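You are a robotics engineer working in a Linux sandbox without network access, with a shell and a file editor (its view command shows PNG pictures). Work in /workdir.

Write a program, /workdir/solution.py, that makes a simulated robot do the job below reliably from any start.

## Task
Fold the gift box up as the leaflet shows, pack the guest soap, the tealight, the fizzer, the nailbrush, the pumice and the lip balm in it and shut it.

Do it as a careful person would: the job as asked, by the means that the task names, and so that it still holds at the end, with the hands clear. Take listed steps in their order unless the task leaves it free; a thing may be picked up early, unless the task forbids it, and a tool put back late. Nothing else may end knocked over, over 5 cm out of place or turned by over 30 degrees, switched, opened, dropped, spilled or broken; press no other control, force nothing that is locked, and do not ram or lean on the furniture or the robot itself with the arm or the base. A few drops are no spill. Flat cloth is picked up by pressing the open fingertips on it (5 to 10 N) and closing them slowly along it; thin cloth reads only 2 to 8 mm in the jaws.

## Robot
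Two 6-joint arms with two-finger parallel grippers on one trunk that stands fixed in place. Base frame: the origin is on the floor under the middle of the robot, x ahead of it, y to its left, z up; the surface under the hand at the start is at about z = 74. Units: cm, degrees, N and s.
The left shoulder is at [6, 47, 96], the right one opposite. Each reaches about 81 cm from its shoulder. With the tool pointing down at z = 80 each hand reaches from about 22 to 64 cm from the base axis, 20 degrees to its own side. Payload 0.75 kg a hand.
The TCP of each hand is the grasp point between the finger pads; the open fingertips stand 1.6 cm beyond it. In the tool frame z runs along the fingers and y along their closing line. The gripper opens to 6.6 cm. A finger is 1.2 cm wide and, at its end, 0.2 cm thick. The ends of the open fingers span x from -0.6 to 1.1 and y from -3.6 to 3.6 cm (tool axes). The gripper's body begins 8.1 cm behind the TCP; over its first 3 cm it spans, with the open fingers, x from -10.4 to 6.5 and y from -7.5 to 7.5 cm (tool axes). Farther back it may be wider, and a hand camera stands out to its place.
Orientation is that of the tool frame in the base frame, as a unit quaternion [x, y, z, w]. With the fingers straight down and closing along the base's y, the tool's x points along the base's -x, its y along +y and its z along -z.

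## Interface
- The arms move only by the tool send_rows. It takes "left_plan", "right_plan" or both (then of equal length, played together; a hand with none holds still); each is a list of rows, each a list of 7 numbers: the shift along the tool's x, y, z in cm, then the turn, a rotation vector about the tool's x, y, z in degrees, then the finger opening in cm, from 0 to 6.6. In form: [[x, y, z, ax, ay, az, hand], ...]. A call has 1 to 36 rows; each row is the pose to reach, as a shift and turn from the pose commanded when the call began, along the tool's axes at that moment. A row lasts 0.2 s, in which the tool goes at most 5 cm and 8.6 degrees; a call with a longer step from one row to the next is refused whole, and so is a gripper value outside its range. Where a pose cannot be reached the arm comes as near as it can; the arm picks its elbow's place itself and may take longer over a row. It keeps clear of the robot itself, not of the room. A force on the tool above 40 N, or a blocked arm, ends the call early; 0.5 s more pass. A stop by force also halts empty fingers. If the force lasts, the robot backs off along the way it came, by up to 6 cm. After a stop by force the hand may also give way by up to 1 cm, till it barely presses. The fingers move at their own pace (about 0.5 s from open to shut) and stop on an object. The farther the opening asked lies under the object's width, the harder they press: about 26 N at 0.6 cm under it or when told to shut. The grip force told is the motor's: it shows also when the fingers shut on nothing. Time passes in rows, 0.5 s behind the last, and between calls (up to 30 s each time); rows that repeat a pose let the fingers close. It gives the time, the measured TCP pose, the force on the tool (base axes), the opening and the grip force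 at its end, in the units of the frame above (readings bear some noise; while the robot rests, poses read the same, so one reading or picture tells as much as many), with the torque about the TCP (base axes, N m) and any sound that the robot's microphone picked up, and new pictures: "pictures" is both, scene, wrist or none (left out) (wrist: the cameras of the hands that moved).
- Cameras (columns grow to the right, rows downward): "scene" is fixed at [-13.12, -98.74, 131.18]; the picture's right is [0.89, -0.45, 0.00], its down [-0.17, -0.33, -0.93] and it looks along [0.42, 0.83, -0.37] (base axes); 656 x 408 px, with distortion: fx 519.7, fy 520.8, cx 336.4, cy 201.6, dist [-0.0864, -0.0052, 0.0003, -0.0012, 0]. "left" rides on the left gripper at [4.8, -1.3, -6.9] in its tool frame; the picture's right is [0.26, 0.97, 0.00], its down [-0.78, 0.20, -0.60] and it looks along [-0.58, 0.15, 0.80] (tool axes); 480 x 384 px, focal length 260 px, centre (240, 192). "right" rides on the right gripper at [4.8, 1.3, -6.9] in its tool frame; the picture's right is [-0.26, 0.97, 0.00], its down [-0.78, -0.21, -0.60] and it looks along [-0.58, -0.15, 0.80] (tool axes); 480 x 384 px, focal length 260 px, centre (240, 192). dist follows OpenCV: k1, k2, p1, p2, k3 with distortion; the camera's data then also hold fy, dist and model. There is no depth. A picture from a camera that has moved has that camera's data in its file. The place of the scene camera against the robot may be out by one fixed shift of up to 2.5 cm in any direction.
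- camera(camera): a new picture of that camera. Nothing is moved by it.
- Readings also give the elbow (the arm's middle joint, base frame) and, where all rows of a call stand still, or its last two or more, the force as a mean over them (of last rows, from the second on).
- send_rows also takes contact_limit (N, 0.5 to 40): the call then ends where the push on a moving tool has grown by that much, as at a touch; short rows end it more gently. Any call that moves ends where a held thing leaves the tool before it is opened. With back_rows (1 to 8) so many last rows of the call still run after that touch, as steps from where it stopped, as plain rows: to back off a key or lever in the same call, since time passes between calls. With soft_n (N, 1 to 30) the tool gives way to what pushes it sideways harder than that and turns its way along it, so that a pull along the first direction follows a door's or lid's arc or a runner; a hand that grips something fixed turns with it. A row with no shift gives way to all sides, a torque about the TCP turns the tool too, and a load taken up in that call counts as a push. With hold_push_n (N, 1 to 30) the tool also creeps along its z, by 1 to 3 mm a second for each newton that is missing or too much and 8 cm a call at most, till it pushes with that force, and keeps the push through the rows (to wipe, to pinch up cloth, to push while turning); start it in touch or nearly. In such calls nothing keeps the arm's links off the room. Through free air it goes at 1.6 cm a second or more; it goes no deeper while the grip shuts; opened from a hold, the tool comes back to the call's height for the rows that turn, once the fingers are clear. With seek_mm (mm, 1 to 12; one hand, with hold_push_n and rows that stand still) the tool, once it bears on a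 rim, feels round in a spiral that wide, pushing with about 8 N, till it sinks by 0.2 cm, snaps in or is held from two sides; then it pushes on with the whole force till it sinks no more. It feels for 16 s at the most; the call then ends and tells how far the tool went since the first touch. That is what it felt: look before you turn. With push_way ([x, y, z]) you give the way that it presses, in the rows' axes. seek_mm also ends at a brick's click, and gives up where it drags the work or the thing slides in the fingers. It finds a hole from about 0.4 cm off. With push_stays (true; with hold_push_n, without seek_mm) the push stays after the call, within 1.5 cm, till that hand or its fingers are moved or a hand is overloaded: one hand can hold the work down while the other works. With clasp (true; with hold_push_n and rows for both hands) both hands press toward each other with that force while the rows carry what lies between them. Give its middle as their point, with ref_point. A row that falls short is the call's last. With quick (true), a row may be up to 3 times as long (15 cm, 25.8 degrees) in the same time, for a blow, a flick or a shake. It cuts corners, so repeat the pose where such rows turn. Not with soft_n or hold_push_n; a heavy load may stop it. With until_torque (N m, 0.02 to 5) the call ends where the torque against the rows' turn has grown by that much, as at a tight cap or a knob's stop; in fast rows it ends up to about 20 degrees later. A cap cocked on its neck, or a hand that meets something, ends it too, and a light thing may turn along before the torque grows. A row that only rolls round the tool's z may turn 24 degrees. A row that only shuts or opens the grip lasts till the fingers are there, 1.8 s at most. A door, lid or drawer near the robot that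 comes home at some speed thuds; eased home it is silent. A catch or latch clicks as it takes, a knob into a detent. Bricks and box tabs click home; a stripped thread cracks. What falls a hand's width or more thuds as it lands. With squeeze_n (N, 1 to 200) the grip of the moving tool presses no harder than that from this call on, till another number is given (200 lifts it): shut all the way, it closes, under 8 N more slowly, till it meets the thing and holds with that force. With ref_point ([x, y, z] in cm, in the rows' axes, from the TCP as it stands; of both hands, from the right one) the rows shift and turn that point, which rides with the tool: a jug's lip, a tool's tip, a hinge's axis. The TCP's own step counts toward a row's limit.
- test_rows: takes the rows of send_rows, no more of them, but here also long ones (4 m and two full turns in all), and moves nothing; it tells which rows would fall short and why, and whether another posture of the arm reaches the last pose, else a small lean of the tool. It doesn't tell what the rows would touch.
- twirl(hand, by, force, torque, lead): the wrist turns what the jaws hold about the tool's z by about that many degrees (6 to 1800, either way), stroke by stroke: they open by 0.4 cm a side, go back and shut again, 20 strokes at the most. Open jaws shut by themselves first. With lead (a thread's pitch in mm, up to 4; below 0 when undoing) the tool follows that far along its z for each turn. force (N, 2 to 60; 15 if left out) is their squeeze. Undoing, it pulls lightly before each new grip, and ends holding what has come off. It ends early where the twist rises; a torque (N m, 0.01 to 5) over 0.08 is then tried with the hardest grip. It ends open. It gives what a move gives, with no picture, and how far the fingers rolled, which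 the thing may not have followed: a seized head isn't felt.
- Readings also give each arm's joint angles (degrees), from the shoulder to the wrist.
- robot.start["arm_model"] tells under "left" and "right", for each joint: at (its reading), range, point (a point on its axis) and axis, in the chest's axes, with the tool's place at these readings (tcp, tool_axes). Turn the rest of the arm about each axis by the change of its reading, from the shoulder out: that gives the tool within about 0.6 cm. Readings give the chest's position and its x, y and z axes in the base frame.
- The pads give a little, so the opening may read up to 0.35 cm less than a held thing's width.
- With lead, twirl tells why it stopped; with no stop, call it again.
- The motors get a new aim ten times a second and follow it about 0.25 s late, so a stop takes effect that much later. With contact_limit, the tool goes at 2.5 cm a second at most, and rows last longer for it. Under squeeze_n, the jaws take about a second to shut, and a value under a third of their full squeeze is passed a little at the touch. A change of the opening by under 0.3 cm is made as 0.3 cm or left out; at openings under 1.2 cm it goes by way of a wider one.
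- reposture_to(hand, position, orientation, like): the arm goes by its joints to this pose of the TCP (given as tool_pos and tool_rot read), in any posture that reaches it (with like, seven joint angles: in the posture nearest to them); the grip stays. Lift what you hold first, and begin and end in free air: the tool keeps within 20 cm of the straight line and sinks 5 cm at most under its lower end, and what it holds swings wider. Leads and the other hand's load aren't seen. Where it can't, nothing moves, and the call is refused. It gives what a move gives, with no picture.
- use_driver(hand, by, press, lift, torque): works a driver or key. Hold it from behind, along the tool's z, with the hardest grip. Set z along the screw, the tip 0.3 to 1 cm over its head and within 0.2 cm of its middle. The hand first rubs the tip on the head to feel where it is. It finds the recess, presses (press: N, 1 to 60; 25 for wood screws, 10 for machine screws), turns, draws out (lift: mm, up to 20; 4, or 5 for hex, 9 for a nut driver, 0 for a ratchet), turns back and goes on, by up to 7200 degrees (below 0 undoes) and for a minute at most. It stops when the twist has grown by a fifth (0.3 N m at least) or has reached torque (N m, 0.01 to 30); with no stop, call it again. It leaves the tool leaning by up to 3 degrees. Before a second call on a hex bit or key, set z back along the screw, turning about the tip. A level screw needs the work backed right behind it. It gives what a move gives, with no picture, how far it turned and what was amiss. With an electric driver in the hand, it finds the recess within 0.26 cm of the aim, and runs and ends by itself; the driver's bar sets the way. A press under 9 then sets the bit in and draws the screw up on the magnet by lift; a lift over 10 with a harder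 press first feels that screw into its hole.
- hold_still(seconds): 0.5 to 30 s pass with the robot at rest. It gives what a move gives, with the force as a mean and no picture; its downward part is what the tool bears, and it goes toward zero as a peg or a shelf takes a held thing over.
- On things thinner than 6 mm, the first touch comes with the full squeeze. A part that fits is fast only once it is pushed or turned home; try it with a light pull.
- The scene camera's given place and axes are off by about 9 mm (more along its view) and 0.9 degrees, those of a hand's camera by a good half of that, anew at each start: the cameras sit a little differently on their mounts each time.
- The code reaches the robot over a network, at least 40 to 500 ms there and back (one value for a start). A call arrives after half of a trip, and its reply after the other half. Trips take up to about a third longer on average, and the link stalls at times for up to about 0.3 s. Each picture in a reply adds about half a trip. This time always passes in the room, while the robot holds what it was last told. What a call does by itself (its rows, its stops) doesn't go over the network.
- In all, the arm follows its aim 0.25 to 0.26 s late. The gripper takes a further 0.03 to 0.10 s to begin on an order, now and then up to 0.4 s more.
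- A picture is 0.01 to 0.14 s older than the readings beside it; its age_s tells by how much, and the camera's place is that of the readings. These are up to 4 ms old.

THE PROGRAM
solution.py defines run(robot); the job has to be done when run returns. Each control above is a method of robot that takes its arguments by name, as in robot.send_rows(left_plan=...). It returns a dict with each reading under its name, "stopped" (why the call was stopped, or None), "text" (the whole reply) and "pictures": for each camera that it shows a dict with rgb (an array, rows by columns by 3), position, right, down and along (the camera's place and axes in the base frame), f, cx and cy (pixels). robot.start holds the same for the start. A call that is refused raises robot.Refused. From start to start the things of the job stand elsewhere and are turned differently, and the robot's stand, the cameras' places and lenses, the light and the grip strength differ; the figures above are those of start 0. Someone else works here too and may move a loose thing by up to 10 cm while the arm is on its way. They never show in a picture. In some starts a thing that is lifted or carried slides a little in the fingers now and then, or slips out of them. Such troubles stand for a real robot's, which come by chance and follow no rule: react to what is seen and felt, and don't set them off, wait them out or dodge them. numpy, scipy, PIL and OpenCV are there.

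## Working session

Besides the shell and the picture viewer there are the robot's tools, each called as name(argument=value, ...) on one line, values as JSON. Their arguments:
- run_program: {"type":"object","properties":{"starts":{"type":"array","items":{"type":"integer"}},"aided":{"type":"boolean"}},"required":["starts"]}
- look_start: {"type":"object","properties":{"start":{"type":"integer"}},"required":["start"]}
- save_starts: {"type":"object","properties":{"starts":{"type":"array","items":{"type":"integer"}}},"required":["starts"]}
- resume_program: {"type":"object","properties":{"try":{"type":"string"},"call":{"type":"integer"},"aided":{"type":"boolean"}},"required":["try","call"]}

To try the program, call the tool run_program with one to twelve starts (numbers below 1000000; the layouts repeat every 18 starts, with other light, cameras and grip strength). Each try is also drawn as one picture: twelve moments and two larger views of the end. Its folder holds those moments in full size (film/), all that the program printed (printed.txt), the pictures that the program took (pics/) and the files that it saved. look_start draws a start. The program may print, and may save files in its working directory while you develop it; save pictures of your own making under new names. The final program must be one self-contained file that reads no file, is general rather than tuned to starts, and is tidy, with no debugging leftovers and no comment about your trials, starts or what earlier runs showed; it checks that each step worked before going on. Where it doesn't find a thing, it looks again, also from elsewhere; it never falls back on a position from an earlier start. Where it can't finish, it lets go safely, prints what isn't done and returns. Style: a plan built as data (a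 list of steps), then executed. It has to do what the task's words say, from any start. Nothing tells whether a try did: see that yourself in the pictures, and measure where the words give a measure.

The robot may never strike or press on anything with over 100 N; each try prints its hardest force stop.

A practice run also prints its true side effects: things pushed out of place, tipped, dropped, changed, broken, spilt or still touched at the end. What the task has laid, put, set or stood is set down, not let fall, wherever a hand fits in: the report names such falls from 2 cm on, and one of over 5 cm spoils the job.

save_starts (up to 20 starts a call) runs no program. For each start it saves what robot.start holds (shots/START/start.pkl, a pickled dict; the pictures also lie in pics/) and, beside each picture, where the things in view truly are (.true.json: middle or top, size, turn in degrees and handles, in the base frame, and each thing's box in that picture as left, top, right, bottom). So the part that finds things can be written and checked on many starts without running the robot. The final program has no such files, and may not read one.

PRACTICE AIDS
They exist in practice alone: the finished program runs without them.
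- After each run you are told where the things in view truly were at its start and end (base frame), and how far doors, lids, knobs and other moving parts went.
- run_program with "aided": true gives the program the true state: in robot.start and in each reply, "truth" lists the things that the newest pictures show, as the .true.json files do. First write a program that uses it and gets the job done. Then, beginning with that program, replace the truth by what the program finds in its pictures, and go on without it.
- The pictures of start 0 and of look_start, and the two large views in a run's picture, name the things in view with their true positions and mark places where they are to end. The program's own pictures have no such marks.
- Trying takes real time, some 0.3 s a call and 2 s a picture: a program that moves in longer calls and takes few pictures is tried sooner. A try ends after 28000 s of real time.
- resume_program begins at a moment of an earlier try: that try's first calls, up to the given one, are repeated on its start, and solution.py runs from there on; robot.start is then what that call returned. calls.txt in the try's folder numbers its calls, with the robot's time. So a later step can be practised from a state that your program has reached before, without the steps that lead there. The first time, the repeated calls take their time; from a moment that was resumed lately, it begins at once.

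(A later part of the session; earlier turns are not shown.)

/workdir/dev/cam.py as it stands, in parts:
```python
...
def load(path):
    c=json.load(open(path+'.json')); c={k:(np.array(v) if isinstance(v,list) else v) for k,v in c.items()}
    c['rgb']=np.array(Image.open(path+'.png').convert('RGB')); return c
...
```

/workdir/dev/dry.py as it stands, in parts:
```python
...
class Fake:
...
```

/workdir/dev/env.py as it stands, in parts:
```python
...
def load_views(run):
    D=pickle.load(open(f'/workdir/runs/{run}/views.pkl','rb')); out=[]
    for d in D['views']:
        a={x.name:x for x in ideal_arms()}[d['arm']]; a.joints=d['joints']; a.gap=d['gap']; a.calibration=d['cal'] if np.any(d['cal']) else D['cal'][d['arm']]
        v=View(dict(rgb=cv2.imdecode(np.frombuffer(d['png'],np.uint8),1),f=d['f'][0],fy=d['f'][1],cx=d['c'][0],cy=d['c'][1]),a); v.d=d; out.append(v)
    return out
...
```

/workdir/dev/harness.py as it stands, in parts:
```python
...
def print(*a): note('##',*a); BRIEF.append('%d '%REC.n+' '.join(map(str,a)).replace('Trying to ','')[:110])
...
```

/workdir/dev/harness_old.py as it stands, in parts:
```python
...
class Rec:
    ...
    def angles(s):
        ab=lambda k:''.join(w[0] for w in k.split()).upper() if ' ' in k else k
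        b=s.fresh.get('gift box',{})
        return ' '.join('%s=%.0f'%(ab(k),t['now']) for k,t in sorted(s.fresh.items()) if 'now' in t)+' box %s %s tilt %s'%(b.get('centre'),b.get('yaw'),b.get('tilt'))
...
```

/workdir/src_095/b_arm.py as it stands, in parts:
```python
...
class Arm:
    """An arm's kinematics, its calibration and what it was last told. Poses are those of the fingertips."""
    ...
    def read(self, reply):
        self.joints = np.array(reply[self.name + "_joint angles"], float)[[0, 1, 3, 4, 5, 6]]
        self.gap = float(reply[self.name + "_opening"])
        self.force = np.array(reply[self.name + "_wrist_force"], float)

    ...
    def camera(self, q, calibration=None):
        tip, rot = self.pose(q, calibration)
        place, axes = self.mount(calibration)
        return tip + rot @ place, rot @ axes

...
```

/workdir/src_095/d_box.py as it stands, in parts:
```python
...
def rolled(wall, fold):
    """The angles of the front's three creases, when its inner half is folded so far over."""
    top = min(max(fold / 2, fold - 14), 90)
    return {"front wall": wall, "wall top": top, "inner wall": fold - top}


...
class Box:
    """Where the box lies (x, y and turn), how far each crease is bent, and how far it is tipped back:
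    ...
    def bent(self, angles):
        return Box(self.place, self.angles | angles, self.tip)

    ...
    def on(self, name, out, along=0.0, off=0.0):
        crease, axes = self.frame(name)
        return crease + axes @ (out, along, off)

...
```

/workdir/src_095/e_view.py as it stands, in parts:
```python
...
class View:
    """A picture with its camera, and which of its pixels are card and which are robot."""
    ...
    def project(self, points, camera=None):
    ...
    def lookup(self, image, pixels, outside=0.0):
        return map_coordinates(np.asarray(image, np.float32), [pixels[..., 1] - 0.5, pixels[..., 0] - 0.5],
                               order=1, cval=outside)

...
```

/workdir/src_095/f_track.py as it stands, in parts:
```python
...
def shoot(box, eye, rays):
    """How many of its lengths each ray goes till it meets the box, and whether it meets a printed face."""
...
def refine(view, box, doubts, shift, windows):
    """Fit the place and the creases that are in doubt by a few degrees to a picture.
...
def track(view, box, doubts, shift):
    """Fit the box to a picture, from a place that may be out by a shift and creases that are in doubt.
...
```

View /workdir/v/a.png

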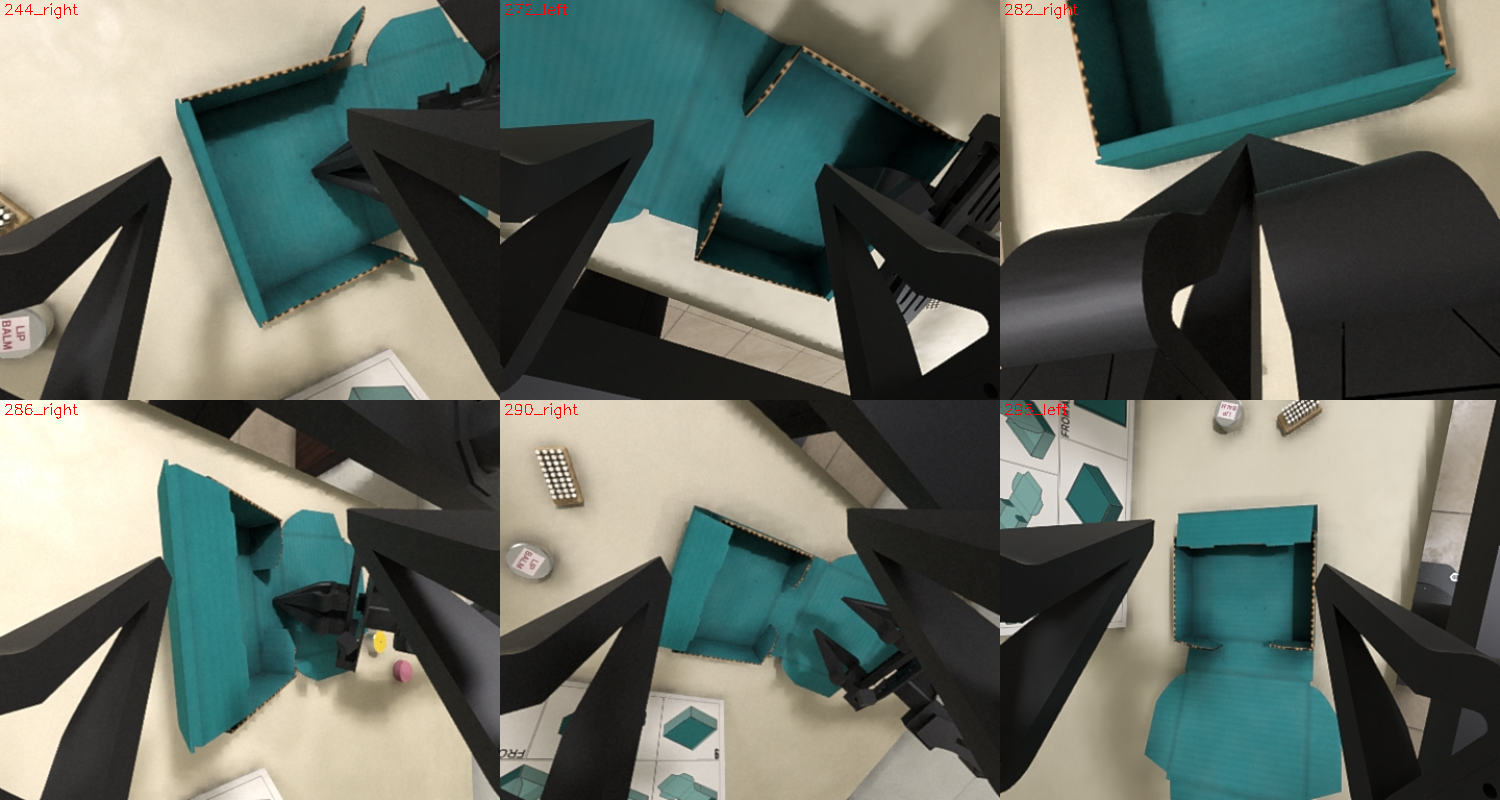

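```bash
cd /workdir; sed -n '1,163p' src/f_track.py | sed -n '/^def track/,$p'; sed -n '/^def covered/,/^def /p' src/*.py; sed -n '/^class View/,/^def /p' src/e_view.py | head -90; cat dev/harness.py; sed -n '/^def rearing/,/^def /p' src/i_folds.py
```

```text
def track(view, box, doubts, shift):
    """Fit the box to a picture, from a place that may be out by a shift and creases that are in doubt.
    Gives the box, the doubts that are left and the share of its outline that fits."""
    box, doubts = refine(view, box, doubts, shift, (18, 12, 7, 4))[0], dict(doubts)
    for states in STATES:
        if max(doubts[name] for name in states[0]) > 12:
            angles = scan(view, box, doubts, states)
            box, doubts = box.bent(angles), doubts | dict.fromkeys(angles, 4.5)
    return refine(view, box, doubts, shift, (8, 5, 3, 3))
def covered(view, points):
    """How surely a view shows something else than card round each point, from -1 to 1."""
    disc = np.array([(r * cos(a), r * sin(a), 0) for r in (0.6, 1.2) for a in range(0, 360, 45)])
    return -view.lookup(view.evidence, view.project(points[..., None, :] + disc)).mean(-1)


def find_inside(view, name, box, blocks):
class View:
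    """A picture with its camera, and which of its pixels are card and which are robot."""

    def __init__(self, picture, arm=None):
        self.arm = arm
        self.rgb = np.asarray(picture["rgb"])
        self.focal = vec(picture["f"], picture.get("fy", picture["f"]))
        self.centre = vec(picture["cx"], picture["cy"])
        self.dist = picture.get("dist")
        colour = self.rgb.astype(np.float32)
        self.chroma = (colour[..., 1] + colour[..., 2]) / 2 - colour[..., 0]
        self.value = colour.max(2)
        self.teal = np.clip(2 * self.chroma / (self.value + 8), 0, 1)
        self.card = self.teal > 0.5
        dark = cv2.morphologyEx(((self.value < 78) & ~self.card).astype(np.uint8), cv2.MORPH_OPEN, np.ones((7, 7)))
        if arm is None:
            self.camera = (np.array(picture["position"], float),
                           np.column_stack([picture[k] for k in ("right", "down", "along")]))
        else:
            self.joints = arm.joints.copy()
            self.camera = arm.camera(self.joints)
            parts = np.split(finger_points(arm.gap)[:, :3], 2)
            for side, finger in zip((1, -1), parts):
                finger[:, 1] -= 0.11 * side * finger[:, 2]
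            if arm.gap > arm.opening + 2:
                parts.append(vec(*product((-3, 3), (-arm.gap / 2, arm.gap / 2), (-2, 1))))
            for part in parts:
                hull = cv2.convexHull(np.clip(self.project(part, arm.mount()), -9999, 9999).astype(np.int32))
                cv2.fillConvexPoly(dark, hull, 1)
        self.hidden = (cv2.dilate(dark, np.ones((7, 7))) > 0).astype(np.float32)
        self.evidence = np.where(self.card, np.float32(1), self.hidden - 1)

    @cached_property
    def cuts(self):
        """How much each pixel speaks for a cut edge of card, which shows as a thin brown line with dark flutes."""
        red, _, blue = np.log(cv2.GaussianBlur(self.rgb.astype(np.float32), (0, 0), 0.6) + 10).transpose(2, 0, 1)
        brown = cv2.morphologyEx(red - blue, cv2.MORPH_TOPHAT, np.ones((7, 7))) / 0.3 - 0.3
        fluted = cv2.morphologyEx(red, cv2.MORPH_BLACKHAT, np.ones((7, 7))) / 0.5 - 0.3
        line = np.clip(np.maximum(brown, 0) + np.maximum(fluted, 0), 0, 1) * (red - blue > 0.05)
        return (5 * cv2.GaussianBlur(line, (0, 0), 1) - 0.5 - self.teal) * (1 - self.hidden)

    def project(self, points, camera=None):
        place, axes = camera or self.camera
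        local = (points - place) @ axes
        flat = local[..., :2] / np.maximum(local[..., 2:], 1e-2)
        if self.dist is not None:
            r2 = np.minimum(np.sum(flat ** 2, -1, keepdims=True), 1.5)
            flat = flat * (1 + self.dist[0] * r2 + self.dist[1] * r2 ** 2)
        return self.centre + self.focal * flat

    def rays(self, pixels, camera=None):
        flat = (pixels - self.centre) / self.focal
        return np.concatenate([flat, np.ones(flat.shape[:-1] + (1,))], -1) @ (camera or self.camera)[1].T

    def lookup(self, image, pixels, outside=0.0):
        return map_coordinates(np.asarray(image, np.float32), [pixels[..., 1] - 0.5, pixels[..., 0] - 0.5],
                               order=1, cval=outside)

    def fitness(self, point):
        """How well the picture shows what lies round a point: in full, from near and from above."""
        pixels = self.project(point + vec(*product((-2.5, 0, 2.5), (-2.5, 0, 2.5), (1,))))
        way = self.camera[0] - point
        return np.mean(self.lookup(self.hidden, pixels, 1.0) < 0.1) ** 3 * way[2] ** 2 / np.linalg.norm(way) ** 3

    def across(self, points, outward, along, camera=None):
        """The pixels of edge points and the picture's directions square to the edge and out of it."""
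        pixels = self.project(points, camera)
        tangent = self.project(points + 0.02 * along, camera) - pixels
        normal = np.column_stack([tangent[:, 1], -tangent[:, 0]])
        normal /= np.linalg.norm(normal, axis=1, keepdims=True) + 1e-9
        side = np.sum(normal * (self.project(points + 0.02 * outward, camera) - pixels), 1)
        return pixels, normal * np.where(side < 0, -1, 1)[:, None]

    def card_edges(self, pixels, normals, window):
        """Where the card ends along each normal, nearest to the pixel: which were found, and their offsets."""
        steps = np.arange(-window - 3, window + 3.01, 0.5)
        ray = pixels[:, None] + normals[:, None] * steps[None, :, None]
        card = self.lookup(self.card, ray) >= 0.5
        free = self.lookup(self.hidden, ray, 1.0) < 0.1
        edge = card[:, 6:-7] & ~card[:, 7:-6] & card[:, :-13] & ~card[:, 12:-1] & free[:, 12:-1] & free[:, 7:-6]
        nearest = np.where(edge, np.abs(steps[6:-7]), 1e3).argmin(1)
        profile = np.take_along_axis(self.lookup(self.chroma, ray), nearest[:, None] + np.arange(13), 1)
        share = np.clip(profile / np.maximum(profile[:, :2].mean(1, keepdims=True), 1), 0, 1)
        return edge.any(1), steps[nearest] - 0.25 + 0.5 * share.sum(1)

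    def card_map(self):
        """The table from above, a cell a centimetre: 1 where the view shows card, -1 where it shows none."""
        x, y = np.meshgrid(*(np.arange(n) for n in GRID_SIZE), indexing="ij")
        pixels = self.project(np.dstack([x + GRID_CORNER[0], y + GRID_CORNER[1], np.full(x.shape, TABLE)]))
        return self.lookup(self.evidence, pixels)
import pickle, base64, zlib, time, traceback, builtins
np.set_printoptions(suppress=True, linewidth=200, precision=2)
LOG=[]; VIEWS=[]; OFF=np.zeros(3); ASSIST=False; UNTIL=None; STEPS=None; BRIEF=[]; STEP=-1; SPY=()
def note(*a): LOG.append('%d %.0f '%(REC.n,REC.t)+' '.join(map(str,a)))
def print(*a): note('##',*a); BRIEF.append('%d '%REC.n+' '.join(map(str,a)).replace('Trying to ','')[:110])
def tname(p): return p.replace(' wing',' lid wing').replace('flap','lid flap')
ab=lambda k:''.join(w[0] for w in k.split()).upper() if ' ' in k else k
class Rec:
    def __init__(s, robot, n0=0):
        s.robot=robot; s.start=robot.start; s.Refused=robot.Refused; s.log=[]; s.n=n0; s.truth={}; s.fresh={}; s.hands=None; s.t=0; s._old={}
        s.eat(robot.start)
    def eat(s, r):
        s.t=r.get('time',s.t)
        if r.get('truth') and r.get('pictures'):
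            s.fresh={t['name'].replace('gift box ',''):t for t in r['truth']}; s.truth.update(s.fresh)
    def __getattr__(s, k):
        f=getattr(s.robot,k)
        def g(**kw):
            spy=k=='send_rows' and STEP in SPY
            if spy: kw['pictures']='both'
            try: r=f(**kw)
            except s.Refused as e: note('REFUSED',k,e); raise
            s.n+=1; s.eat(r)
            e=dict(n=s.n,call=k,kw=kw,reply={a:b for a,b in r.items() if a not in('pictures','truth')},pics=list(r.get('pictures',{})))
            if s.hands is not None: e['arms']={a.name:dict(aim=a.aim.copy(),cal=a.calibration.copy(),drag=a.drag.copy()) for a in s.hands.arms}
            s.log.append(e)
            x=[l for l in r.get('text','').split('\n') if l and (not l.startswith(('left','right','time','chest','taken','stops so','stopped')) or 'reach' in l)]
            if r.get('stopped') or x: note('!!',(r.get('stopped') or '')[:90],x)
            if spy and s.hands is not None: note('spy',s.news(),s.where())
            return r
        return g
    def where(s):
        t=s.truth.get('gift box')
        if not t: return ''
        p=vec(*t['centre'][:2],t['yaw'])+OFF; R=rot_z(p[2])
        return 'box %s '%p.round(1)+' '.join('%s %s F%s'%(a.name[0],((a.pose(np.array(s.log[-1]['reply'][a.name+'_joint angles'])[[0,1,3,4,5,6]])[0]-vec(*p[:2],74))@R).round(1),(np.array(s.log[-1]['reply'][a.name+'_wrist_force'])@R).round()) for a in s.hands.arms)
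    def news(s):
        now={ab(k):'%.0f'%(t['now']+0.01) for k,t in sorted(s.fresh.items()) if 'now' in t}
        out=' '.join('%s=%s'%(k,v) for k,v in now.items() if abs(float(s._old.get(k,0))-float(v))>0.9); s._old.update(now); return out
def true_box(b):
    t=REC.fresh.get('gift box'); place=vec(*t['centre'][:2],t['yaw'])+OFF if t else None
    return place,{p:REC.fresh[tname(p)]['now'] for p in PANELS if 'now' in REC.fresh.get(tname(p),{})}
_view=Hands.view
def _logged(self,arm):
    v=_view(self,arm)
    VIEWS.append(dict(n=REC.n,arm=arm.name,joints=arm.joints.copy(),gap=arm.gap,cal=arm.calibration.copy(),png=cv2.imencode('.png',v.rgb)[1].tobytes(),f=v.focal,c=v.centre,truth=dict(REC.truth),fresh=list(REC.fresh),off=OFF.copy(),other=self.other(arm).joints.copy()))
    return v
Hands.view=_logged
_track=track; SHARES=[]
def track(*a):
    r=_track(*a); SHARES.append(round(r[2],2)); return r
_glance=Bench.glance
def glance(b,arm,search=False):
    before=b.box; doubts=dict(b.doubts); SHARES.clear(); ok=_glance(b,arm,search)
    VIEWS[-1].update(prior=(before.place,before.angles,doubts),post=(b.box.place,b.box.angles,dict(b.doubts)),search=search)
    place,ang=true_box(b); s='glance %s%s #%d %s'%(arm.name[0],'*'*search,len(VIEWS)-1,SHARES)
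    s+=' '+' '.join('%s=%.0f~%.0f'%(ab(p),b.box.angles[p],b.doubts[p]) for p in PANELS if doubts[p]>4 or abs(b.box.angles[p]-before.angles[p])>3)
    if place is not None:
        if b.box.tip: place=place+vec(*(b.box.point(0,0)-b.box.carry('base')[0])[:2],0); s+=' TIP'
        e=wrap(b.box.place-place); bad={p:a for p,a in ang.items() if abs(a-b.box.angles[p])>5}
        s+=' err %s | %s'%(e.round(1),REC.news())
        if bad: s+=' BAD '+' '.join('%s %.0f/%.0f'%(ab(p),b.box.angles[p],a) for p,a in bad.items())
        if ASSIST:
            if np.hypot(*e[:2])>0.7 or abs(e[2])>2.5: b.box=b.box.at(place); s+=' SETPLACE'
            bad|={p:a for p,a in ang.items() if b.doubts[p]>4.9}
            b.box=b.box.bent(bad); b.doubts|={p:2.0 for p in bad}; ok=True
    else: s+=' at %s'%b.box.place.round(1)
    note(s); return ok
Bench.glance=glance
_shift=Bench.shift
def shift(b,place): note('shift',b.box.place.round(1),b.box.tip,'->',place.round(1)); _shift(b,place)
Bench.shift=shift
_prep=Bench.prepare
def prepare(b,make,liked):
    arm,T=_prep(b,make,liked); note('prepared',arm.name,'q',arm.aim.round(),'hold',b.holder[0].aim.round()); return arm,T
Bench.prepare=prepare
_run=Bench.run; SPLIT=False 
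def run_(b,arm,stroke,T,touches,speed=5.0,rest=1,**o):
    if SPLIT and STEP in SPY and not arm.steady and not (b.holder and b.holder[0] is arm) and (SPLIT is True or stroke.touches[0].opening<1):
        for t in touches[:-1]: _run(b,arm,stroke,T,[t],speed,0,**o)
        touches=touches[-1:]
    return _run(b,arm,stroke,T,touches,speed,rest,**o)
Bench.run=run_
_miss=Bench.miss
def miss(b,arm,stroke,touch):
    m=_miss(b,arm,stroke,touch); note('   miss',(m@rot_z(b.box.place[2])).round(2),'F',(arm.force@rot_z(b.box.place[2])).round()); return m
Bench.miss=miss
_sight=sight_ware
def sight_ware(b,views,name,*a):
    r=_sight(b,views,name,*a); t=REC.fresh.get(name); VIEWS[-1]['ware']=name
    note('sight #%d'%(len(VIEWS)-1),name,r,b.wares.get(name),t and (vec(*t['centre'][:2],t['yaw'])+OFF).round(1)); return r
_held=Haul.held_by
def held_by(h,arm): note('gap %.2f of %.1f'%(arm.gap,h.width)); return _held(h,arm)
Haul.held_by=held_by
def checkpoint(b,name,index):
    h=b.holder and (b.hands.arms.index(b.holder[0]),[(t.point,t.force,t.into,t.opening,t.pitch,t.box.tip) for t in b.holder[1].touches],tuple(b.holder[1][1:]),b.holder[2])
    st=dict(n=REC.n,arms=[dict(a.__dict__) for a in b.hands.arms],place=b.box.place,angles=b.box.angles,tip=b.box.tip,holder=h,depth=list(b.depth.values()),off=OFF.copy(),index=index,first=FIRST,
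        rest={k:v for k,v in b.__dict__.items() if k not in('hands','box','holder','depth')})
    pickle.dump(st,open('ck_%s.pkl'%name,'wb'))
def begin(robot):
    global REC,FIRST
    sts=[pickle.loads(zlib.decompress(base64.b64decode(s))) for s in STATE]
    now=np.array([np.array(robot.start[n+'_joint angles'])[[0,1,3,4,5,6]] for n in('left','right')])
    st=min(sts,key=lambda s:np.abs(np.array([a['joints'] for a in s['arms']])-now).sum()) if sts and robot.start['time']>1 else None
    REC=Rec(robot,st['n'] if st else 0); hands=Hands(REC); REC.hands=hands; b=Bench(hands)
    if st:
        for a,d in zip(hands.arms,st['arms']): a.__dict__.update(d)
        b.__dict__.update(st['rest']); b.box=Box(st['place'],st['angles'],st.get('tip',0)); b.depth=dict(zip(hands.arms,st['depth'])); OFF[:]=st['off']; FIRST=st['first']
        if st['holder']:
            i,t,rest,held=st['holder']; b.holder=hands.arms[i],Stroke([Touch(p,b.box.tipped(r[3] if r else 0),f,*r[:3]) for p,f,*r in t],*rest),held
    return b,st
def save(b):
    pickle.dump(REC.log,open('log.pkl','wb')); open('log.txt','w').write('\n'.join(LOG)+'\n')
    pickle.dump(dict(views=VIEWS,cal={a.name:a.calibration for a in b.hands.arms}),open('views.pkl','wb'))
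    builtins.print('\n'.join(BRIEF[-5:]))
def run(robot):
    global FIRST,STEP
    t0=time.time(); b,st=begin(robot); k=-1
    try:
        if not st:
            if not attempt(b,Step('find',chart_table)): return
            FIRST=b.box.place; VIEWS[0]['place']=FIRST; g=REC.truth.get('gift box')
            if g: OFF[:]=wrap(FIRST-vec(*g['centre'][:2],g['yaw']))
            note('charted',FIRST,'off',OFF,'edge',b.edge,'leaflet',b.leaflet[0],{n[:3]:p.round(1).tolist() for n,p in b.wares.items()})
        plan=make_plan(Box(FIRST))
        for k in range(st['index'] if st else 0,min(st['index']+STEPS,len(plan)) if st and STEPS else UNTIL or len(plan)):
            STEP=k; checkpoint(b,str(k),k); note('== step',k,plan[k].what)
            if not attempt(b,plan[k],TRIES): break
        else: k+=1; checkpoint(b,str(k),k)
        attempt(b,Step('clear',finish),1)
    except Exception: print(traceback.format_exc()[-700:]); BRIEF.append(LOG[-1][-400:])
    finally:
        BRIEF.append('reached step %d, call %d, t %.0f, real %.0f'%(k,REC.n,REC.t,time.time()-t0)); save(b)
TRIES=9
def rearing(box, angle):
    """Shut fingers push on the front wall, swing the tray up about the back wall's crease and let it sink back."""
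    def at(a, force, away=0.0):
        state = box.bent({"back wall": a}).tipped(1)
        normal = state.frame("front wall")[1][:, 2]
        return Touch(state.on("front wall", 3.1, 0, -CARD / 2 - away), state, force * normal, normal)

    begin = box.angles["back wall"]
    first, last = at(begin, 0, 2), at(angle - 42, 0, 2.5)
    touches = [first._replace(point=first.point + 6 * UP), first, at(begin, 6),
               *(at(a, 9) for a in np.linspace(begin + 4, angle, 8)),
               at(angle - 18, 6), at(angle - 36, 3), last, last._replace(point=last.point + 4 * UP)]
    return Stroke(touches, pointers((36, 43, 50), box.way(0, 1), 30), UP, ("front wall", "wall top"))


def on_lid(box, wall, lid, reach, force, away=0.0):
```

```bash
cd /workdir; sed -n '/    def prepare/,/^class \|^def /p' src/j_work.py | head -60; sed -n '/^def vantages/,/^def \|^class /p' src/*.py; sed -n '/    def check_place/,/    def /p' src/j_work.py;  ls runs/081_start157 runs/094_start157; cat dev/t50.py | head -30
```

```text
    def prepare(self, make, liked):
        """Bring the box to where the stroke and a hold that make gives can be done, put the hold on and bring the
        working hand to its start. Gives that arm and its turn, which is unlike those that failed at this step."""
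        @cache
        def shared(box):
            work, holds = make(box)
            if work is None:
                return 0, None
            fresh = np.ones(len(work.turns), bool)
            for failed in self.tried:
                fresh &= np.einsum("nij,ij->n", work.turns, rot_z(box.place[2]) @ failed) < 1 + 2 * cos(12)
            work = work._replace(turns=work.turns[fresh])
            holds = [hold for hold in holds if hold.touches[-1].point[0] > self.edge + 1]
            return *cast(self.hands.arms, work, holds, self.things()), work

        self.settle(lambda box: shared(box)[0], liked)
        if shared(self.box)[1] is None:
            self.tried = []
            raise Failed("no way is found for the hands")
        _, arm, turn_of_hand, held, hold, work = shared(self.box)
        other = self.hands.other(arm)
        self.turned = rot_z(-self.box.place[2]) @ turn_of_hand
        self.park(arm)
        self.arrive(other, hold, held)
        self.put_hold(other, hold, held)
        self.arrive(arm, work, turn_of_hand)
        return arm, turn_of_hand
def vantages(arm, other, targets, blocks, ranges):
    """Free postures from which an arm's camera looks down at some targets, its places, and the targets it sees."""
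    place, axes = arm.mount()
    sight = np.concatenate([LOOKS @ axes @ unit((0, v, 1)) for v in (-0.45, 0.0)])
    steep = sight[:, 2] < -0.8
    rots = np.concatenate([np.concatenate([LOOKS, LOOKS])[steep]] * len(ranges))
    eyes = np.concatenate([targets.mean(0) - sight[steep] * reach for reach in ranges])
    tips = eyes - rots @ place
    q, margin = arm.reach(tips, rots)
    fit = np.flatnonzero((margin > 8) & (np.abs(q[:, 3]) < 80))
    if len(fit):
        fit = fit[np.min([*room(tips[fit], rots[fit], WIDE_OPEN, blocks),
                          apart(tips[fit], rots[fit], WIDE_OPEN, other) - 1], 0) > 3]
    seen = in_sight(eyes[fit], rots[fit] @ axes, targets)
    ways = targets - eyes[fit, None]
    for *middle, radius in arm_balls(other):
        offset = (middle - eyes[fit])[:, None]
        share = np.clip(np.sum(offset * ways, -1) / np.sum(ways ** 2, -1), 0, 1)
        seen &= np.linalg.norm(offset - share[..., None] * ways, axis=-1) > radius + 0.5
    return q[fit], eyes[fit], seen


# ---------------------------------------------------------------- following the box in pictures

def is_cut(name, a, b):
    def check_place(self, planned):
        if np.linalg.norm(wrap(self.box.place - planned.place) / (1.5, 1.5, 8)) > 1 or self.box.tip != planned.tip:
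            raise Failed("the box has moved")

    def scout(self, arm, targets, count, ranges):
runs/081_start157:
calls.txt
film
film.png
pics
printed.txt
solution.py

runs/094_start157:
calls.txt
ck_4.pkl
ck_5.pkl
ck_6.pkl
film
film.png
log.pkl
log.txt
pics
printed.txt
solution.py
views.pkl
exec(open('/workdir/dev/ck.py').read())
import glob
def one(run):
    try:
        b=from_ck(run,4)
        b.glance=lambda *a,**k:True; b.hands.view=lambda a:None
        b.box=b.box.bent({'front wall':8})
        arm,T=b.prepare(lambda box:(rolling(box),[holding(box,0,y,22) for y in (1,3,5)]),MIDDLE)
        other=b.hands.other(arm); w=arm,rolling(b.box),T
        work_wall(b,w,w[1].touches[1:]); work_wall(b,w,[astride(b.box,1.6,0.01)]); b.expect(rolled(50,70),90)
        gaps=[]; pl=b.hands.play; info=[]
        def play(plans,*a,**k):
            gaps.append(-0+100+apart(*[x[None] for x in other.pose()],0,arm)[0]) if len(gaps)<3 else 0
            if other in plans: gaps.append(min(apart(*[x[None] for x in other.pose(q)],o,arm)[0] for q,o in plans[other])); info.append(other.pose(plans[other][-1][0])[1][:,2]@b.box.axes)
            return pl(plans,*a,**k)
        b.hands.play=play; b.hands.robot.reply0=b.hands.robot.reply; b.hands.take=lambda r:[a.read(r) for a in b.hands.arms]; b.hands.clicks=0
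        clinch_front(b,w)
        return '%s %s %s gaps %s z %s'%(run,b.box.place.round(),arm.name,np.round(gaps,1),info[-2].round(1))
    except Exception: return run+traceback.format_exc()[-300:]
runs=[p.split('/')[-2] for p in sorted(glob.glob('/workdir/runs/06[3-7]*/ck_4.pkl'))][::3][:14]+['082_start133','082_start157']
with Pool(2) as p:
    for r in p.imap(one,runs): print(r,flush=True)
```

```bash
cd /workdir; sed -n '/^STATES/,/^def track/p' src/f_track.py; cat dev/ck.py | head -50; grep -l "views.pkl" dev/*.py | tail -3; ls -d runs/0[6-9]*/views.pkl | cut -c6-8 | uniq -c | tr '\n' ' '; sed -n '/^def distance/,/^def /p' src/*.py; sed -n '/    def on(/,/    def /p;/    def point(/,/    def /p' src/d_box.py
```

```text
STATES = [[rolled(wall, fold) for wall in range(0, 71, 5) for fold in range(0, 141, 10)] + [rolled(89, 179)],
          [{"back wall": wall, "lid": lid} for wall in range(0, 91, 3) for lid in range(-4, 97, 4)],
          *([{name: angle} for angle in range(-60 if "ear" in name else 0, 125, 2)]
            for name in PANELS if name.endswith(("side", "ear", "wing", "flap")))]


def edges_of(names):
    return np.flatnonzero(np.isin(EDGE_OWNER, [list(PANELS).index(name) for name in names]))


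def edge_points(box, chosen):
    """Some edge samples in the base frame, and their panels' turns."""
    shifts, rots = (np.array(part)[EDGE_OWNER[chosen]] for part in zip(*map(box.carry, PANELS)))
    return shifts + np.einsum("nij,nj->ni", rots, EDGE_POINTS[chosen]), rots


def shoot(box, eye, rays):
    """How many of its lengths each ray goes till it meets the box, and whether it meets a printed face."""
    shifts, rots = map(np.array, zip(*map(box.carry, PANELS)))
    normals = np.einsum("pij,pkj->kpi", rots, PLANE_NORMALS)
    ahead = np.sum(normals * (shifts + np.einsum("pij,pkj->kpi", rots, PLANE_POINTS) - eye), -1)
    rate = normals @ rays.T
    meet = ahead[..., None] / np.where(np.abs(rate) < 1e-9, 1e-9, rate)
    entering = np.where(rate < 0, meet, -np.inf)
    enter = entering.max(0)
    depth = np.where((enter < np.where(rate < 0, np.inf, meet).min(0)) & (enter > 0), enter, np.inf)
    first = depth.argmin(0)
    plane = entering[:, first, np.arange(len(rays))].argmax(0)
    return depth.min(0), np.isfinite(depth.min(0)) & ~PLANE_CUT[first, plane]


def outline(view, box, chosen, camera):
    """Those edge samples at which the picture should show a printed face end: numbers, pixels and ways out."""
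    points, rots = edge_points(box, chosen)
    outward, along = (np.einsum("nij,nj->ni", rots, ways[chosen]) for ways in (EDGE_OUTWARD, EDGE_ALONG))
    pixels, normals = view.across(points, outward, along, camera)
    keep = np.all([view.lookup(view.hidden, pixels + k * normals, 1.0) < 0.1 for k in (-3, 3)], 0)
    keep[keep] = shoot(box, camera[0], points[keep] - camera[0])[0] > 0.995
    chosen, pixels, normals = chosen[keep], pixels[keep], normals[keep]
    inner, outer = (shoot(box, camera[0], view.rays(pixels + k * normals, camera))[1] for k in (-0.7, 0.7))
    keep = inner != outer
    return chosen[keep], pixels[keep], (normals * np.where(inner, 1, -1)[:, None])[keep]


def face_ends(view, pixels, normals, window):
    """How sharply a printed face ends near each pixel, and how far along the normal."""
    steps = np.arange(-window - 1.5, window + 1.51, 0.5)
    ray = pixels[:, None] + normals[:, None] * steps[None, :, None]
    level = np.mean([view.lookup(view.teal, ray + k * (normals[:, None, ::-1] * (1, -1))) for k in (-2, 0, 2)], 0)
    fall = (level[:, :-4] - level[:, 4:]) * (view.lookup(view.hidden, ray[:, 2:-2], 1.0) < 0.1)
    peak = 1 + (np.minimum(fall, 0.45) + 0.05 * fall - 0.15 * np.abs(steps[2:-2]) / window)[:, 1:-1].argmax(1)
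    near = np.clip(peak[:, None] + np.arange(-3, 4), 0, fall.shape[1] - 1)
    weight = np.maximum(np.take_along_axis(fall, near, 1), 1e-3) ** 2
    return np.sqrt(weight.max(1)), np.sum(weight * steps[2 + near], 1) / weight.sum(1)


def agreement(view, box, shown, moving):
    """How well a picture bears out the area that some panels cover and the cut edges of the moving ones, in pixels."""
    mask = np.zeros(view.card.shape, np.uint8)
    for name in shown:
        corners = np.clip(view.project(box.corners(name)) - 0.5, -2000, 2000)
        cv2.fillConvexPoly(mask, np.round(corners * 8).astype(np.int32), 1, cv2.LINE_8, 3)
    chosen = edges_of(moving)[::2]
    chosen = chosen[EDGE_CUT[chosen]]
    points, rots = edge_points(box, chosen)
    points, sight = points - rots[:, :, 2] * CARD / 2, view.camera[0] - points
    facing = np.einsum("nij,nj,ni->n", rots, EDGE_OUTWARD[chosen], sight) / np.linalg.norm(sight, axis=1) ** 3
    areas = 0.6 * CARD * view.focal[0] ** 2 * np.maximum(facing, 0)
    areas *= shoot(box, view.camera[0], points - view.camera[0])[0] > 0.995
    return np.sum(view.evidence[mask > 0]) + areas @ view.lookup(view.cuts, view.project(points))


def scan(view, box, doubts, states):
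    """Of some states of a few creases, the one within their doubts that a picture bears out best by far, or none."""
    creases = list(states[0])
    lost = {name for crease, doubt in doubts.items() if doubt > 12 and crease not in creases for name in box.moved_by(crease)}
    shown = [name for name in PANELS if name not in lost]
    moving = [name for name in box.moved_by(creases[0]) if name not in lost]
    states = [state for state in states if all(abs(state[name] - box.angles[name]) <= doubts[name] + 2 for name in creases)]
    if not (moving and states):
        return {}
    boxes = [box.bent(state) for state in states]
    scores = np.array([agreement(view, bent, shown, moving) for bent in boxes])
    ends = np.array([[bent.on(name, PANELS[name].length) - bent.on("base", 0) for name in creases] for bent in boxes])
    rivals = np.linalg.norm(ends - ends[scores.argmax()], axis=-1).max(1) > 1.1 * len(creases)
    return states[scores.argmax()] if scores.max() > scores[rivals].max(initial=-np.inf) + 30 else {}


def refine(view, box, doubts, shift, windows):
    """Fit the place and the creases that are in doubt by a few degrees to a picture.
    Gives the box, the doubts that are left and the share of its outline that fits."""
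    lost = {name for crease, doubt in doubts.items() if doubt > 12 for name in box.moved_by(crease)}
    free = [name for name, doubt in doubts.items() if doubt > 0 and name not in lost]
    chosen = edges_of([name for name in PANELS if name not in lost])
    pivot = box.point(0, 0)

    def state(x):
        tilt = turn((x[4], x[5], 0))
        return (Box(x[:3], box.angles | dict(zip(free, x[6:])), box.tip),
                (pivot + tilt @ (view.camera[0] - pivot) + x[3] * UP, tilt @ view.camera[1]))

    x = mean = vec(*box.place, 0, 0, 0, *(box.angles[name] for name in free))
    spread = vec(shift, shift, 3 * shift, 0.2, 0.5, 0.5, *(doubts[name] for name in free))
    for window in windows:
        seen, pixels, normals = outline(view, state(x)[0], chosen, state(x)[1])
        sharp, offset = face_ends(view, pixels, normals, window)
        found = sharp > 0.25
        if found.sum() < 12:
            return box, doubts, 0.0
        target = (pixels + normals * offset[:, None])[found]

        def miss(values):
            now, camera = state(values)
            return np.sum((view.project(edge_points(now, seen[found])[0], camera) - target) * normals[found], 1)

        x, covariance = solve(miss, x, mean, spread, 2.5, max(window / 4, 1), 2)
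    left = dict(zip(free, np.sqrt(np.diag(covariance))[6:]))
    return state(x)[0], doubts | left, np.sum(np.abs(miss(x)) < 1.3) / max(len(seen), 30)


def track(view, box, doubts, shift):
# helper: bench from a checkpoint on the ideal robot
import os
os.environ['OMP_NUM_THREADS']=os.environ['OPENBLAS_NUM_THREADS']='1'
src=open('/workdir/dev/dry.py').read(); exec(src[:src.index('CW=carry_ware')])
def from_ck(run,k):
    st=pickle.load(open(f'/workdir/runs/{run}/ck_{k}.pkl','rb')); f=Fake(); hands=Hands(f); f.hands=hands; b=Bench(hands)
    for a,d in zip(hands.arms,st['arms']): a.__dict__.update(d)
    b.__dict__.update(st['rest']); b.box=Box(st['place'],st['angles']); return b
dev/slot.py
dev/t1.py
dev/t2.py
      1 060      12 061      12 062      12 063       9 065       1 066      12 067       1 071       1 072       1 073       1 074       1 075       1 076       1 079       2 082       1 085       1 086       1 087       1 088       1 089       1 090       1 091       1 092       1 093       1 094 def distance(points, blocks):
    """How far each point is from the nearest block."""
    flat = points.reshape(-1, 3)
    nearest = np.full(len(flat), np.inf)
    for middle, axes, half in blocks:
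        x, y, z = np.abs(axes.T @ flat.T - (middle @ axes)[:, None]) - half[:, None]
        outside = np.sqrt(np.maximum(x, 0) ** 2 + np.maximum(y, 0) ** 2 + np.maximum(z, 0) ** 2)
        nearest = np.minimum(nearest, outside + np.minimum(np.maximum(np.maximum(x, y), z), 0))
    return nearest.reshape(points.shape[:-1])


def room(tips, rots, opening, blocks, for_fingers=None):
    def point(self, x, y, z=0.0):
        return self.origin + self.way(x, y, z)

    def way(self, x, y, z=0.0):
    def on(self, name, out, along=0.0, off=0.0):
        crease, axes = self.frame(name)
        return crease + axes @ (out, along, off)

    def corners(self, name):
```

```bash
cd /workdir; sed -n 1,22p dev/t2.py; head -20 dev/dry.py; sed -n '/^class Arm/,/    def pose/p' src/b_arm.py | head -50
```

```text
import pickle,re,sys
for s in (18,20,23,24,26,28,30,31,32,21,25,27):
    run=f'056_start{s}'; L=pickle.load(open(f'runs/{run}/log.pkl','rb')); Vs=pickle.load(open(f'runs/{run}/views.pkl','rb'))['views']
    k=[e for e in L if e['kw'].get('squeeze_n')==10][0]['n']; i=[j for j,e in enumerate(L) if e['n']==k][0]
    n=[x for x in('left','right') if x+'_plan' in L[i]['kw'] and L[i]['kw'][x+'_plan'][0][6]>0][0]
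    f=lambda v:' '.join('%s=%.0f'%(''.join(w[0] for w in p.split()).upper(),v['truth'][p]['now']) for p in('left side','right side','left front ear','right front ear','front wall','wall top','inner wall') if p in v['truth'])
    print(s,n[0],f([v for v in Vs if v['n']<k][-1]),'|',f([v for v in Vs if v['n']>k][0]),'|',' '.join('%.1f:%.0f'%(e['reply'][n+'_opening'],e['reply'][n+'_finger_force']) for e in L[i-5:i-1]))
# dry run of the plan on an ideal robot with the true layouts; perception is replaced by expectation
import os
os.environ['OMP_NUM_THREADS']=os.environ['OPENBLAS_NUM_THREADS']='1'
exec(open('/workdir/dev/env.py').read())
import io,contextlib,traceback,time
from multiprocessing import Pool
LAY=pickle.load(open('/workdir/dev/layouts.pkl','rb')); TAB=pickle.load(open('/workdir/dev/tables.pkl','rb'))
class Fake:
    class Refused(Exception): pass
    def __init__(s): s.hands=None; s.rows=0; s.pics=0; s.start=s.reply(); s.item=0
    def reply(s,**k):
        r={'stopped':None,'text':'heard: click, click','time':s.rows*0.2,'pictures':{}}
        for i,n in enumerate(('left','right')):
            a=s.hands.arms[i] if s.hands else None
            r[n+'_joint angles']=np.insert(a.aim if a else vec(30,10,80,0,80,0),2,0); r[n+'_opening']=max(a.opening,s.item) if a else 6.6; r[n+'_wrist_force']=[0,0,0]
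        return r
    def send_rows(s,**k):
        s.rows+=len(k.get('left_plan') or k['right_plan'])+4
        return s.reply()
    def __getattr__(s,k): return s.reply
class Arm:
    """An arm's kinematics, its calibration and what it was last told. Poses are those of the fingertips."""

    def __init__(self, name, reply):
        self.name = name
        self.sign = 1 if name == "right" else -1
        self.shoulder = vec(6, -47 * self.sign, 96)
        self.calibration = np.zeros(len(CALIBRATION_SPREAD))
        self.opening = WIDE_OPEN
        self.steady = False
        self.read(reply)
        self.take_up()

    def read(self, reply):
        self.joints = np.array(reply[self.name + "_joint angles"], float)[[0, 1, 3, 4, 5, 6]]
        self.gap = float(reply[self.name + "_opening"])
        self.force = np.array(reply[self.name + "_wrist_force"], float)

    def take_up(self):
        """Go on from the readings, where the command is not known."""
        self.aim = self.joints.copy()
        self.drag = np.zeros(6)
        self.command = self.nominal(self.joints - self.sag(self.joints))[:2]
        self.known = False

    def nominal(self, q):
        """TCP, tool axes, elbow and wrist of the ideal arm."""
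        upper = rot_z(self.sign * q[0]) @ rot_y(q[1])
        elbow = self.shoulder + upper @ UPPER_ARM
        fore = upper @ rot_y(q[2])
        wrist = elbow + FOREARM * fore[:, 2]
        rot = fore @ rot_z(self.sign * q[3]) @ rot_y(q[4]) @ rot_z(self.sign * q[5])
        return wrist + WRIST_TO_TCP * rot[:, 2], rot, elbow, wrist

    def pose(self, q=None, calibration=None):
```

```bash
cd /workdir; cat dev/env.py | head -20; cat > dev/t60.py <<'E'
import os
os.environ['OMP_NUM_THREADS']=os.environ['OPENBLAS_NUM_THREADS']='1'
exec(open('/workdir/dev/ck.py').read())
import glob
def mkview(v):
    a=Arm(v['arm'],Fake().start); a.joints=v['joints']; a.gap=v['gap']; a.opening=v['gap']; a.calibration=v['cal']
    return View(dict(rgb=cv2.imdecode(np.frombuffer(v['png'],np.uint8),1),f=v['f'][0],cx=v['c'][0],cy=v['c'][1]),a)
def one(run):
    out=[]
    for i,v in enumerate(pickle.load(open(f'/workdir/runs/{run}/views.pkl','rb'))['views']):
        if not v.get('search') or 'post' not in v: continue
        place,ang,dou=v['post']
        if ang['front wall']<20 or max(ang[k] for k in ('lid',))>30: continue
        t=v['truth'].get('front wall',{}).get('now')
        view=mkview(v)
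        box=max((Box(place,ang,tip).bent(rolled(89,179)) for tip in (0,1)),key=lambda b:refine(view,b,dict(dou),0.7,(4,))[2]) if ang['back wall']>15 else Box(place,ang).bent(rolled(89,179))
        if box.tip: continue
        b,d,s=track(view,box,dou|dict.fromkeys(rolled(0,0),90),0.7)
        out.append('%s%.0f/%.0f%s'%('B' if ang['back wall']>15 else '',ang['front wall'],b.angles['front wall'],'?' if d['front wall']>5 or s<0.5 else ''))
    return run+' '+' '.join(out)
runs=[p.split('/')[-2] for p in sorted(glob.glob('/workdir/runs/06[37]*/views.pkl'))]+['082_start157','093_start157']
with Pool(2) as p:
    for r in p.imap(one,runs): print(r,flush=True)
E
timeout 170 python dev/t60.py
```

```text
import sys,glob,pickle
exec(''.join(open(f).read() for f in sorted(glob.glob('/workdir/src/*.py'))))
np.set_printoptions(suppress=True, linewidth=200, precision=2)
def ideal_arms():
    r={n+k:v for n in('left','right') for k,v in (('_joint angles',[30,10,0,80,0,80,0]),('_opening',6.6),('_wrist_force',[0,0,0]))}
    return Arm('left',r),Arm('right',r)
def load_views(run):
    D=pickle.load(open(f'/workdir/runs/{run}/views.pkl','rb')); out=[]
    for d in D['views']:
        a={x.name:x for x in ideal_arms()}[d['arm']]; a.joints=d['joints']; a.gap=d['gap']; a.calibration=d['cal'] if np.any(d['cal']) else D['cal'][d['arm']]
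        v=View(dict(rgb=cv2.imdecode(np.frombuffer(d['png'],np.uint8),1),f=d['f'][0],fy=d['f'][1],cx=d['c'][0],cy=d['c'][1]),a); v.d=d; out.append(v)
    return out
def grid_png(ims,cols,path='/workdir/v/a.png',scale=1):
    from PIL import Image
    ims=list(ims)+[0*ims[0]]*(-len(ims)%cols)
    im=Image.fromarray(np.vstack([np.hstack(ims[r:r+cols]) for r in range(0,len(ims),cols)]).astype(np.uint8))
    im.resize((int(im.width*scale),int(im.height*scale)),Image.LANCZOS).save(path)
063_start33 89/89 88/89 89/89 89/89 88/88 88/89 88/89 87/89? 87/89? 88/89 88/88 86/19 88/90 88/89 88/88 87/5 B87/89? B88/89? B88/87 B89/89
063_start35 88/88 88/88 89/90 89/90 91/91 91/90 89/89 89/89? 89/89 89/89 90/89 91/91 90/90 89/88 B91/91 B92/89?
063_start37 89/88 87/87 88/89 88/88 89/89 90/90 90/90 88/87 89/90 88/88 87/87 87/88 87/89? 87/89? B87/89? B88/89? B87/86 B86/89?
063_start41 89/89 90/89 90/89? 90/90 88/88 87/89? 87/88 89/90 88/88 88/88 89/89 89/89? 88/87 B90/89? B90/0 B90/89 B87/89?
063_start44 89/88 89/89 89/89 89/89? 87/75 88/89 88/89 88/88 88/88 88/88 90/90 89/89 89/89 B89/89 B89/89 B88/72 B88/72
063_start46 89/91 89/89 89/89 88/89 89/90 89/89 89/89 89/89 88/88 89/90 88/89 B88/89 B90/91 B89/88
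063_start48 50/48 51/51 50/50 50/50 50/50
063_start50 89/90 88/87 90/90 89/88 89/89 89/88 88/89 89/89 88/88 88/89 89/90 89/-1 88/89? B90/91 B90/91 B89/89? B89/89?
063_start52 89/88 87/87 90/90 90/89 88/73 88/89 88/89 88/88 87/87 87/88 87/89? 88/88 89/89 B90/90 B90/89? B89/88
063_start57 89/89 90/89? 91/89 90/89? 90/90 90/90 91/91 90/90 90/90 90/89 91/90 90/90 90/89 89/88 B91/91 B91/89
063_start58 89/90 90/90 89/90 89/89? 89/88 89/89 89/89 89/90 89/90 89/89 89/89 89/88 89/89 89/90 90/89 90/90 B90/89? B90/89? B90/90 B91/89?
063_start61 89/90 89/89 89/89 89/89 88/90 89/89 88/88 88/89? 88/88 89/89 89/89 89/89 89/89 B91/90 B91/89 B90/89 B90/88
067_start86 89/90 88/88 88/89 90/89 90/89 90/89 89/89 89/89 89/89? 89/89 88/88 88/89 89/90 89/-1 89/89 88/88 B89/90 B90/91 B89/73 B88/88 B89/66 B89/89
067_start87 89/89 89/89 89/89 89/89? 90/91 89/89 89/88 89/89 88/88 88/88 87/88 88/90 88/88 89/89? 88/88 89/89? 89/88 90/89? 89/88 89/89? 88/88 88/89 88/88 89/89? 88/89? 88/89 87/88 87/89 87/88 86/89? B86/89? B87/89 B88/87 B88/88
067_start88 89/89 89/89 91/89? 90/90 88/73 87/88 87/89 88/89 88/88 88/89? 88/88 87/88 89/91 89/89 B90/90 B90/89? B89/89? B89/89?
067_start89 88/88 90/90 90/89 89/88 90/91 90/89 89/90 89/88 88/88 87/87 87/88 87/89? B87/89? B87/89? B86/86 B86/88 B89/89
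067_start90 89/89 88/88 88/89 89/89 89/89? 89/89 88/88 88/89 88/89 89/89 89/89 89/89 90/90 90/89? B90/89? B91/89? B89/88 B89/88 B89/89
067_start91 89/88 87/87 88/89 87/88 89/89 89/89 89/89 87/89? 88/89 88/88 87/87 88/89? 86/86 86/87 85/86 85/89? B86/89? B88/89? B87/87 B88/89
067_start92 89/90 89/89 88/70 90/90 90/89 88/71 89/90 89/90 90/89? 90/89? 90/70 89/89 89/89? B90/90 B91/92 B89/70
067_start93 89/90 89/89 88/89? 88/89 89/89 89/89? 88/89? 89/90 89/89 89/90 90/90 89/88 88/78 88/89? 89/89 B90/89? B91/89 B88/88 B88/88
067_start94 89/90 88/87 88/89 90/90 90/89 88/88 88/90 89/90 89/89 89/90 90/90 90/90 90/90 90/90 90/89 89/90 B90/89? B90/89? B89/89
067_start95 89/91 90/90 90/90 89/87 89/88 88/89 88/88 89/89 89/89 88/88 89/89 89/89? 89/88 B91/89? B91/91 B91/91 B89/89
067_start96 89/89 89/89 88/89 88/88 88/89? 88/89? 88/88 88/88 88/89 88/88 88/88 88/89 90/89? B90/89? B91/89? B89/88
067_start97 89/89 88/89 88/89 89/89 87/88 88/89 88/88 87/89? 87/89? 87/88 87/88 88/88 B89/89 B89/89? B88/88 B89/89 B89/88 B88/89
082_start157 89/89
093_start157 53/53
```

```bash
cd /workdir; cat >> src/f_track.py.new <<'E'
E
rm src/f_track.py.new; tail -8 src/f_track.py; sed -n '/^class Bench/,/    def things/p' src/j_work.py | head -30
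python - <<'E'
p='/workdir/src/f_track.py'; s=open(p).read()
a='def track(view, box, doubts, shift):'
new='''def gaping(view, box):
    """1 if a view shows card where a front wall that has sprung open would lean out, -1 if it shows none, else 0."""
    near, far = (np.array([box.bent({"front wall": wall}).on("front wall", 3.8, x) for x in range(-7, 8)])
                 for wall in (76, 62))
    bare = np.all([np.isinf(shoot(box, view.camera[0], points - view.camera[0])[0]) for points in (near, far)], 0)
    shown = np.sum(view.lookup(view.evidence, view.project(far))[bare])
    return np.sign(shown) * (abs(shown) > 4)


'''
assert a in s; open(p,'w').write(s.replace(a,new+a))
E
cat > dev/t61.py <<'E'
exec(open('/workdir/dev/ck.py').read())
import glob
def one(run):
    out=''
    for v in load_views(run):
        d=v.d
        if 'post' not in d: continue
        place,ang,dou=d['post']
        if ang['front wall']<30 or np.array_equal(place,d['prior'][0]): continue
        tip=int(np.argmax([refine(v,Box(place,ang,tip),dict(dou),0.7,(4,))[2] for tip in (0,1)])) if 15<ang['back wall']<70 else 0
        box=Box(place,ang,tip).bent(rolled(89,179))
        g=gaping(v,box); c='-.+'[int(g)+1]
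        if ang['front wall']<80: c='('+c+')'
        if ang['back wall']>15 and 'B' not in out: c='B'+c
        if 'ware' in d and 'W' not in out: c='W'+c
        if ang['lid']>60 and 'L' not in out: c='L'+c
        out+=c
    return run+' '+out
runs=[p.split('/')[-2] for p in sorted(glob.glob('/workdir/runs/06[37]*/views.pkl'))]+['082_start157','093_start157']
with Pool(2) as p:
    for r in p.imap(one,runs): print(r,flush=True)
E
timeout 200 python dev/t61.py
```

```text
    """Fit the box to a picture, from a place that may be out by a shift and creases that are in doubt.
    Gives the box, the doubts that are left and the share of its outline that fits."""
    box, doubts = refine(view, box, doubts, shift, (18, 12, 7, 4))[0], dict(doubts)
    for states in STATES:
        if max(doubts[name] for name in states[0]) > 12:
            angles = scan(view, box, doubts, states)
            box, doubts = box.bent(angles), doubts | dict.fromkeys(angles, 4.5)
    return refine(view, box, doubts, shift, (8, 5, 3, 3))
class Bench:
    """Both hands at the box: what is known of the table, and the moves that all steps are made of."""

    def __init__(self, hands):
        self.hands = hands
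        self.box = None
        self.doubts = dict.fromkeys(PANELS, 0.0)
        self.edge = 38.0
        self.leaflet = UNCHARTED
        self.wares = {}
        self.packed = {}
        self.holder = None
        self.depth = dict.fromkeys(hands.arms, 0.0)
        self.turned, self.tried = None, []

    def things(self, without=None):
063_start33 -............-.-....-..............-.B......--........-....L...
063_start35 -..--..-..........-..........--.B.-............--..L.
063_start37 -..-...--..................-.B.-......--........---.L.
063_start41 -...-....-..............-...-.B.-...-..----.........L..
063_start44 -...-............-..-............-.B.-.....----..........L.
063_start46 -...-...-......-..-....-.B.-....----......--..L..
063_start48 (+)(.)(.)(+)(.)(.)(+)(.)(.)(+)(.)(.)(+)(.)(.)
063_start50 ....-........-...-............B.-......--.--......-.L.
063_start52 ....-.........................B.-....----..........L...
063_start57 ....-.............-...............B.-....----......-.L.
063_start58 -.-...-....-.....................B........----......-.L.
063_start61 -...-...-......................B.-.....----......--..L..
067_start86 -............-...-...-.........B.-......----......-.L.
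067_start87 -.......-......-.........................-........-.B.-....--.......-......L.
067_start88 .............................B.-....----...........L.
067_start89 --..-..........-........-.B.-.......---.-...-..--..L.
067_start90 -.-............-..--....-.......-.......-.B.-.....----........---.L.
067_start91 -..-...--............-..-...........-.B.-......--..--......-.L..-..
067_start92 .-.-........................-.B.-....----.......-.L.
067_start93 -....-........................B.-....-.----........L.
067_start94 -.-...-....-........-................B.-......----......-.L.
067_start95 -...-....-.............-.....B.-......----.......-.L.
067_start96 -........................-.B.-....----......--..L..
067_start97 -...-...-..............-....-.B.-....----....--......-.L.
082_start157 .
093_start157 (.)(.)(.)
```

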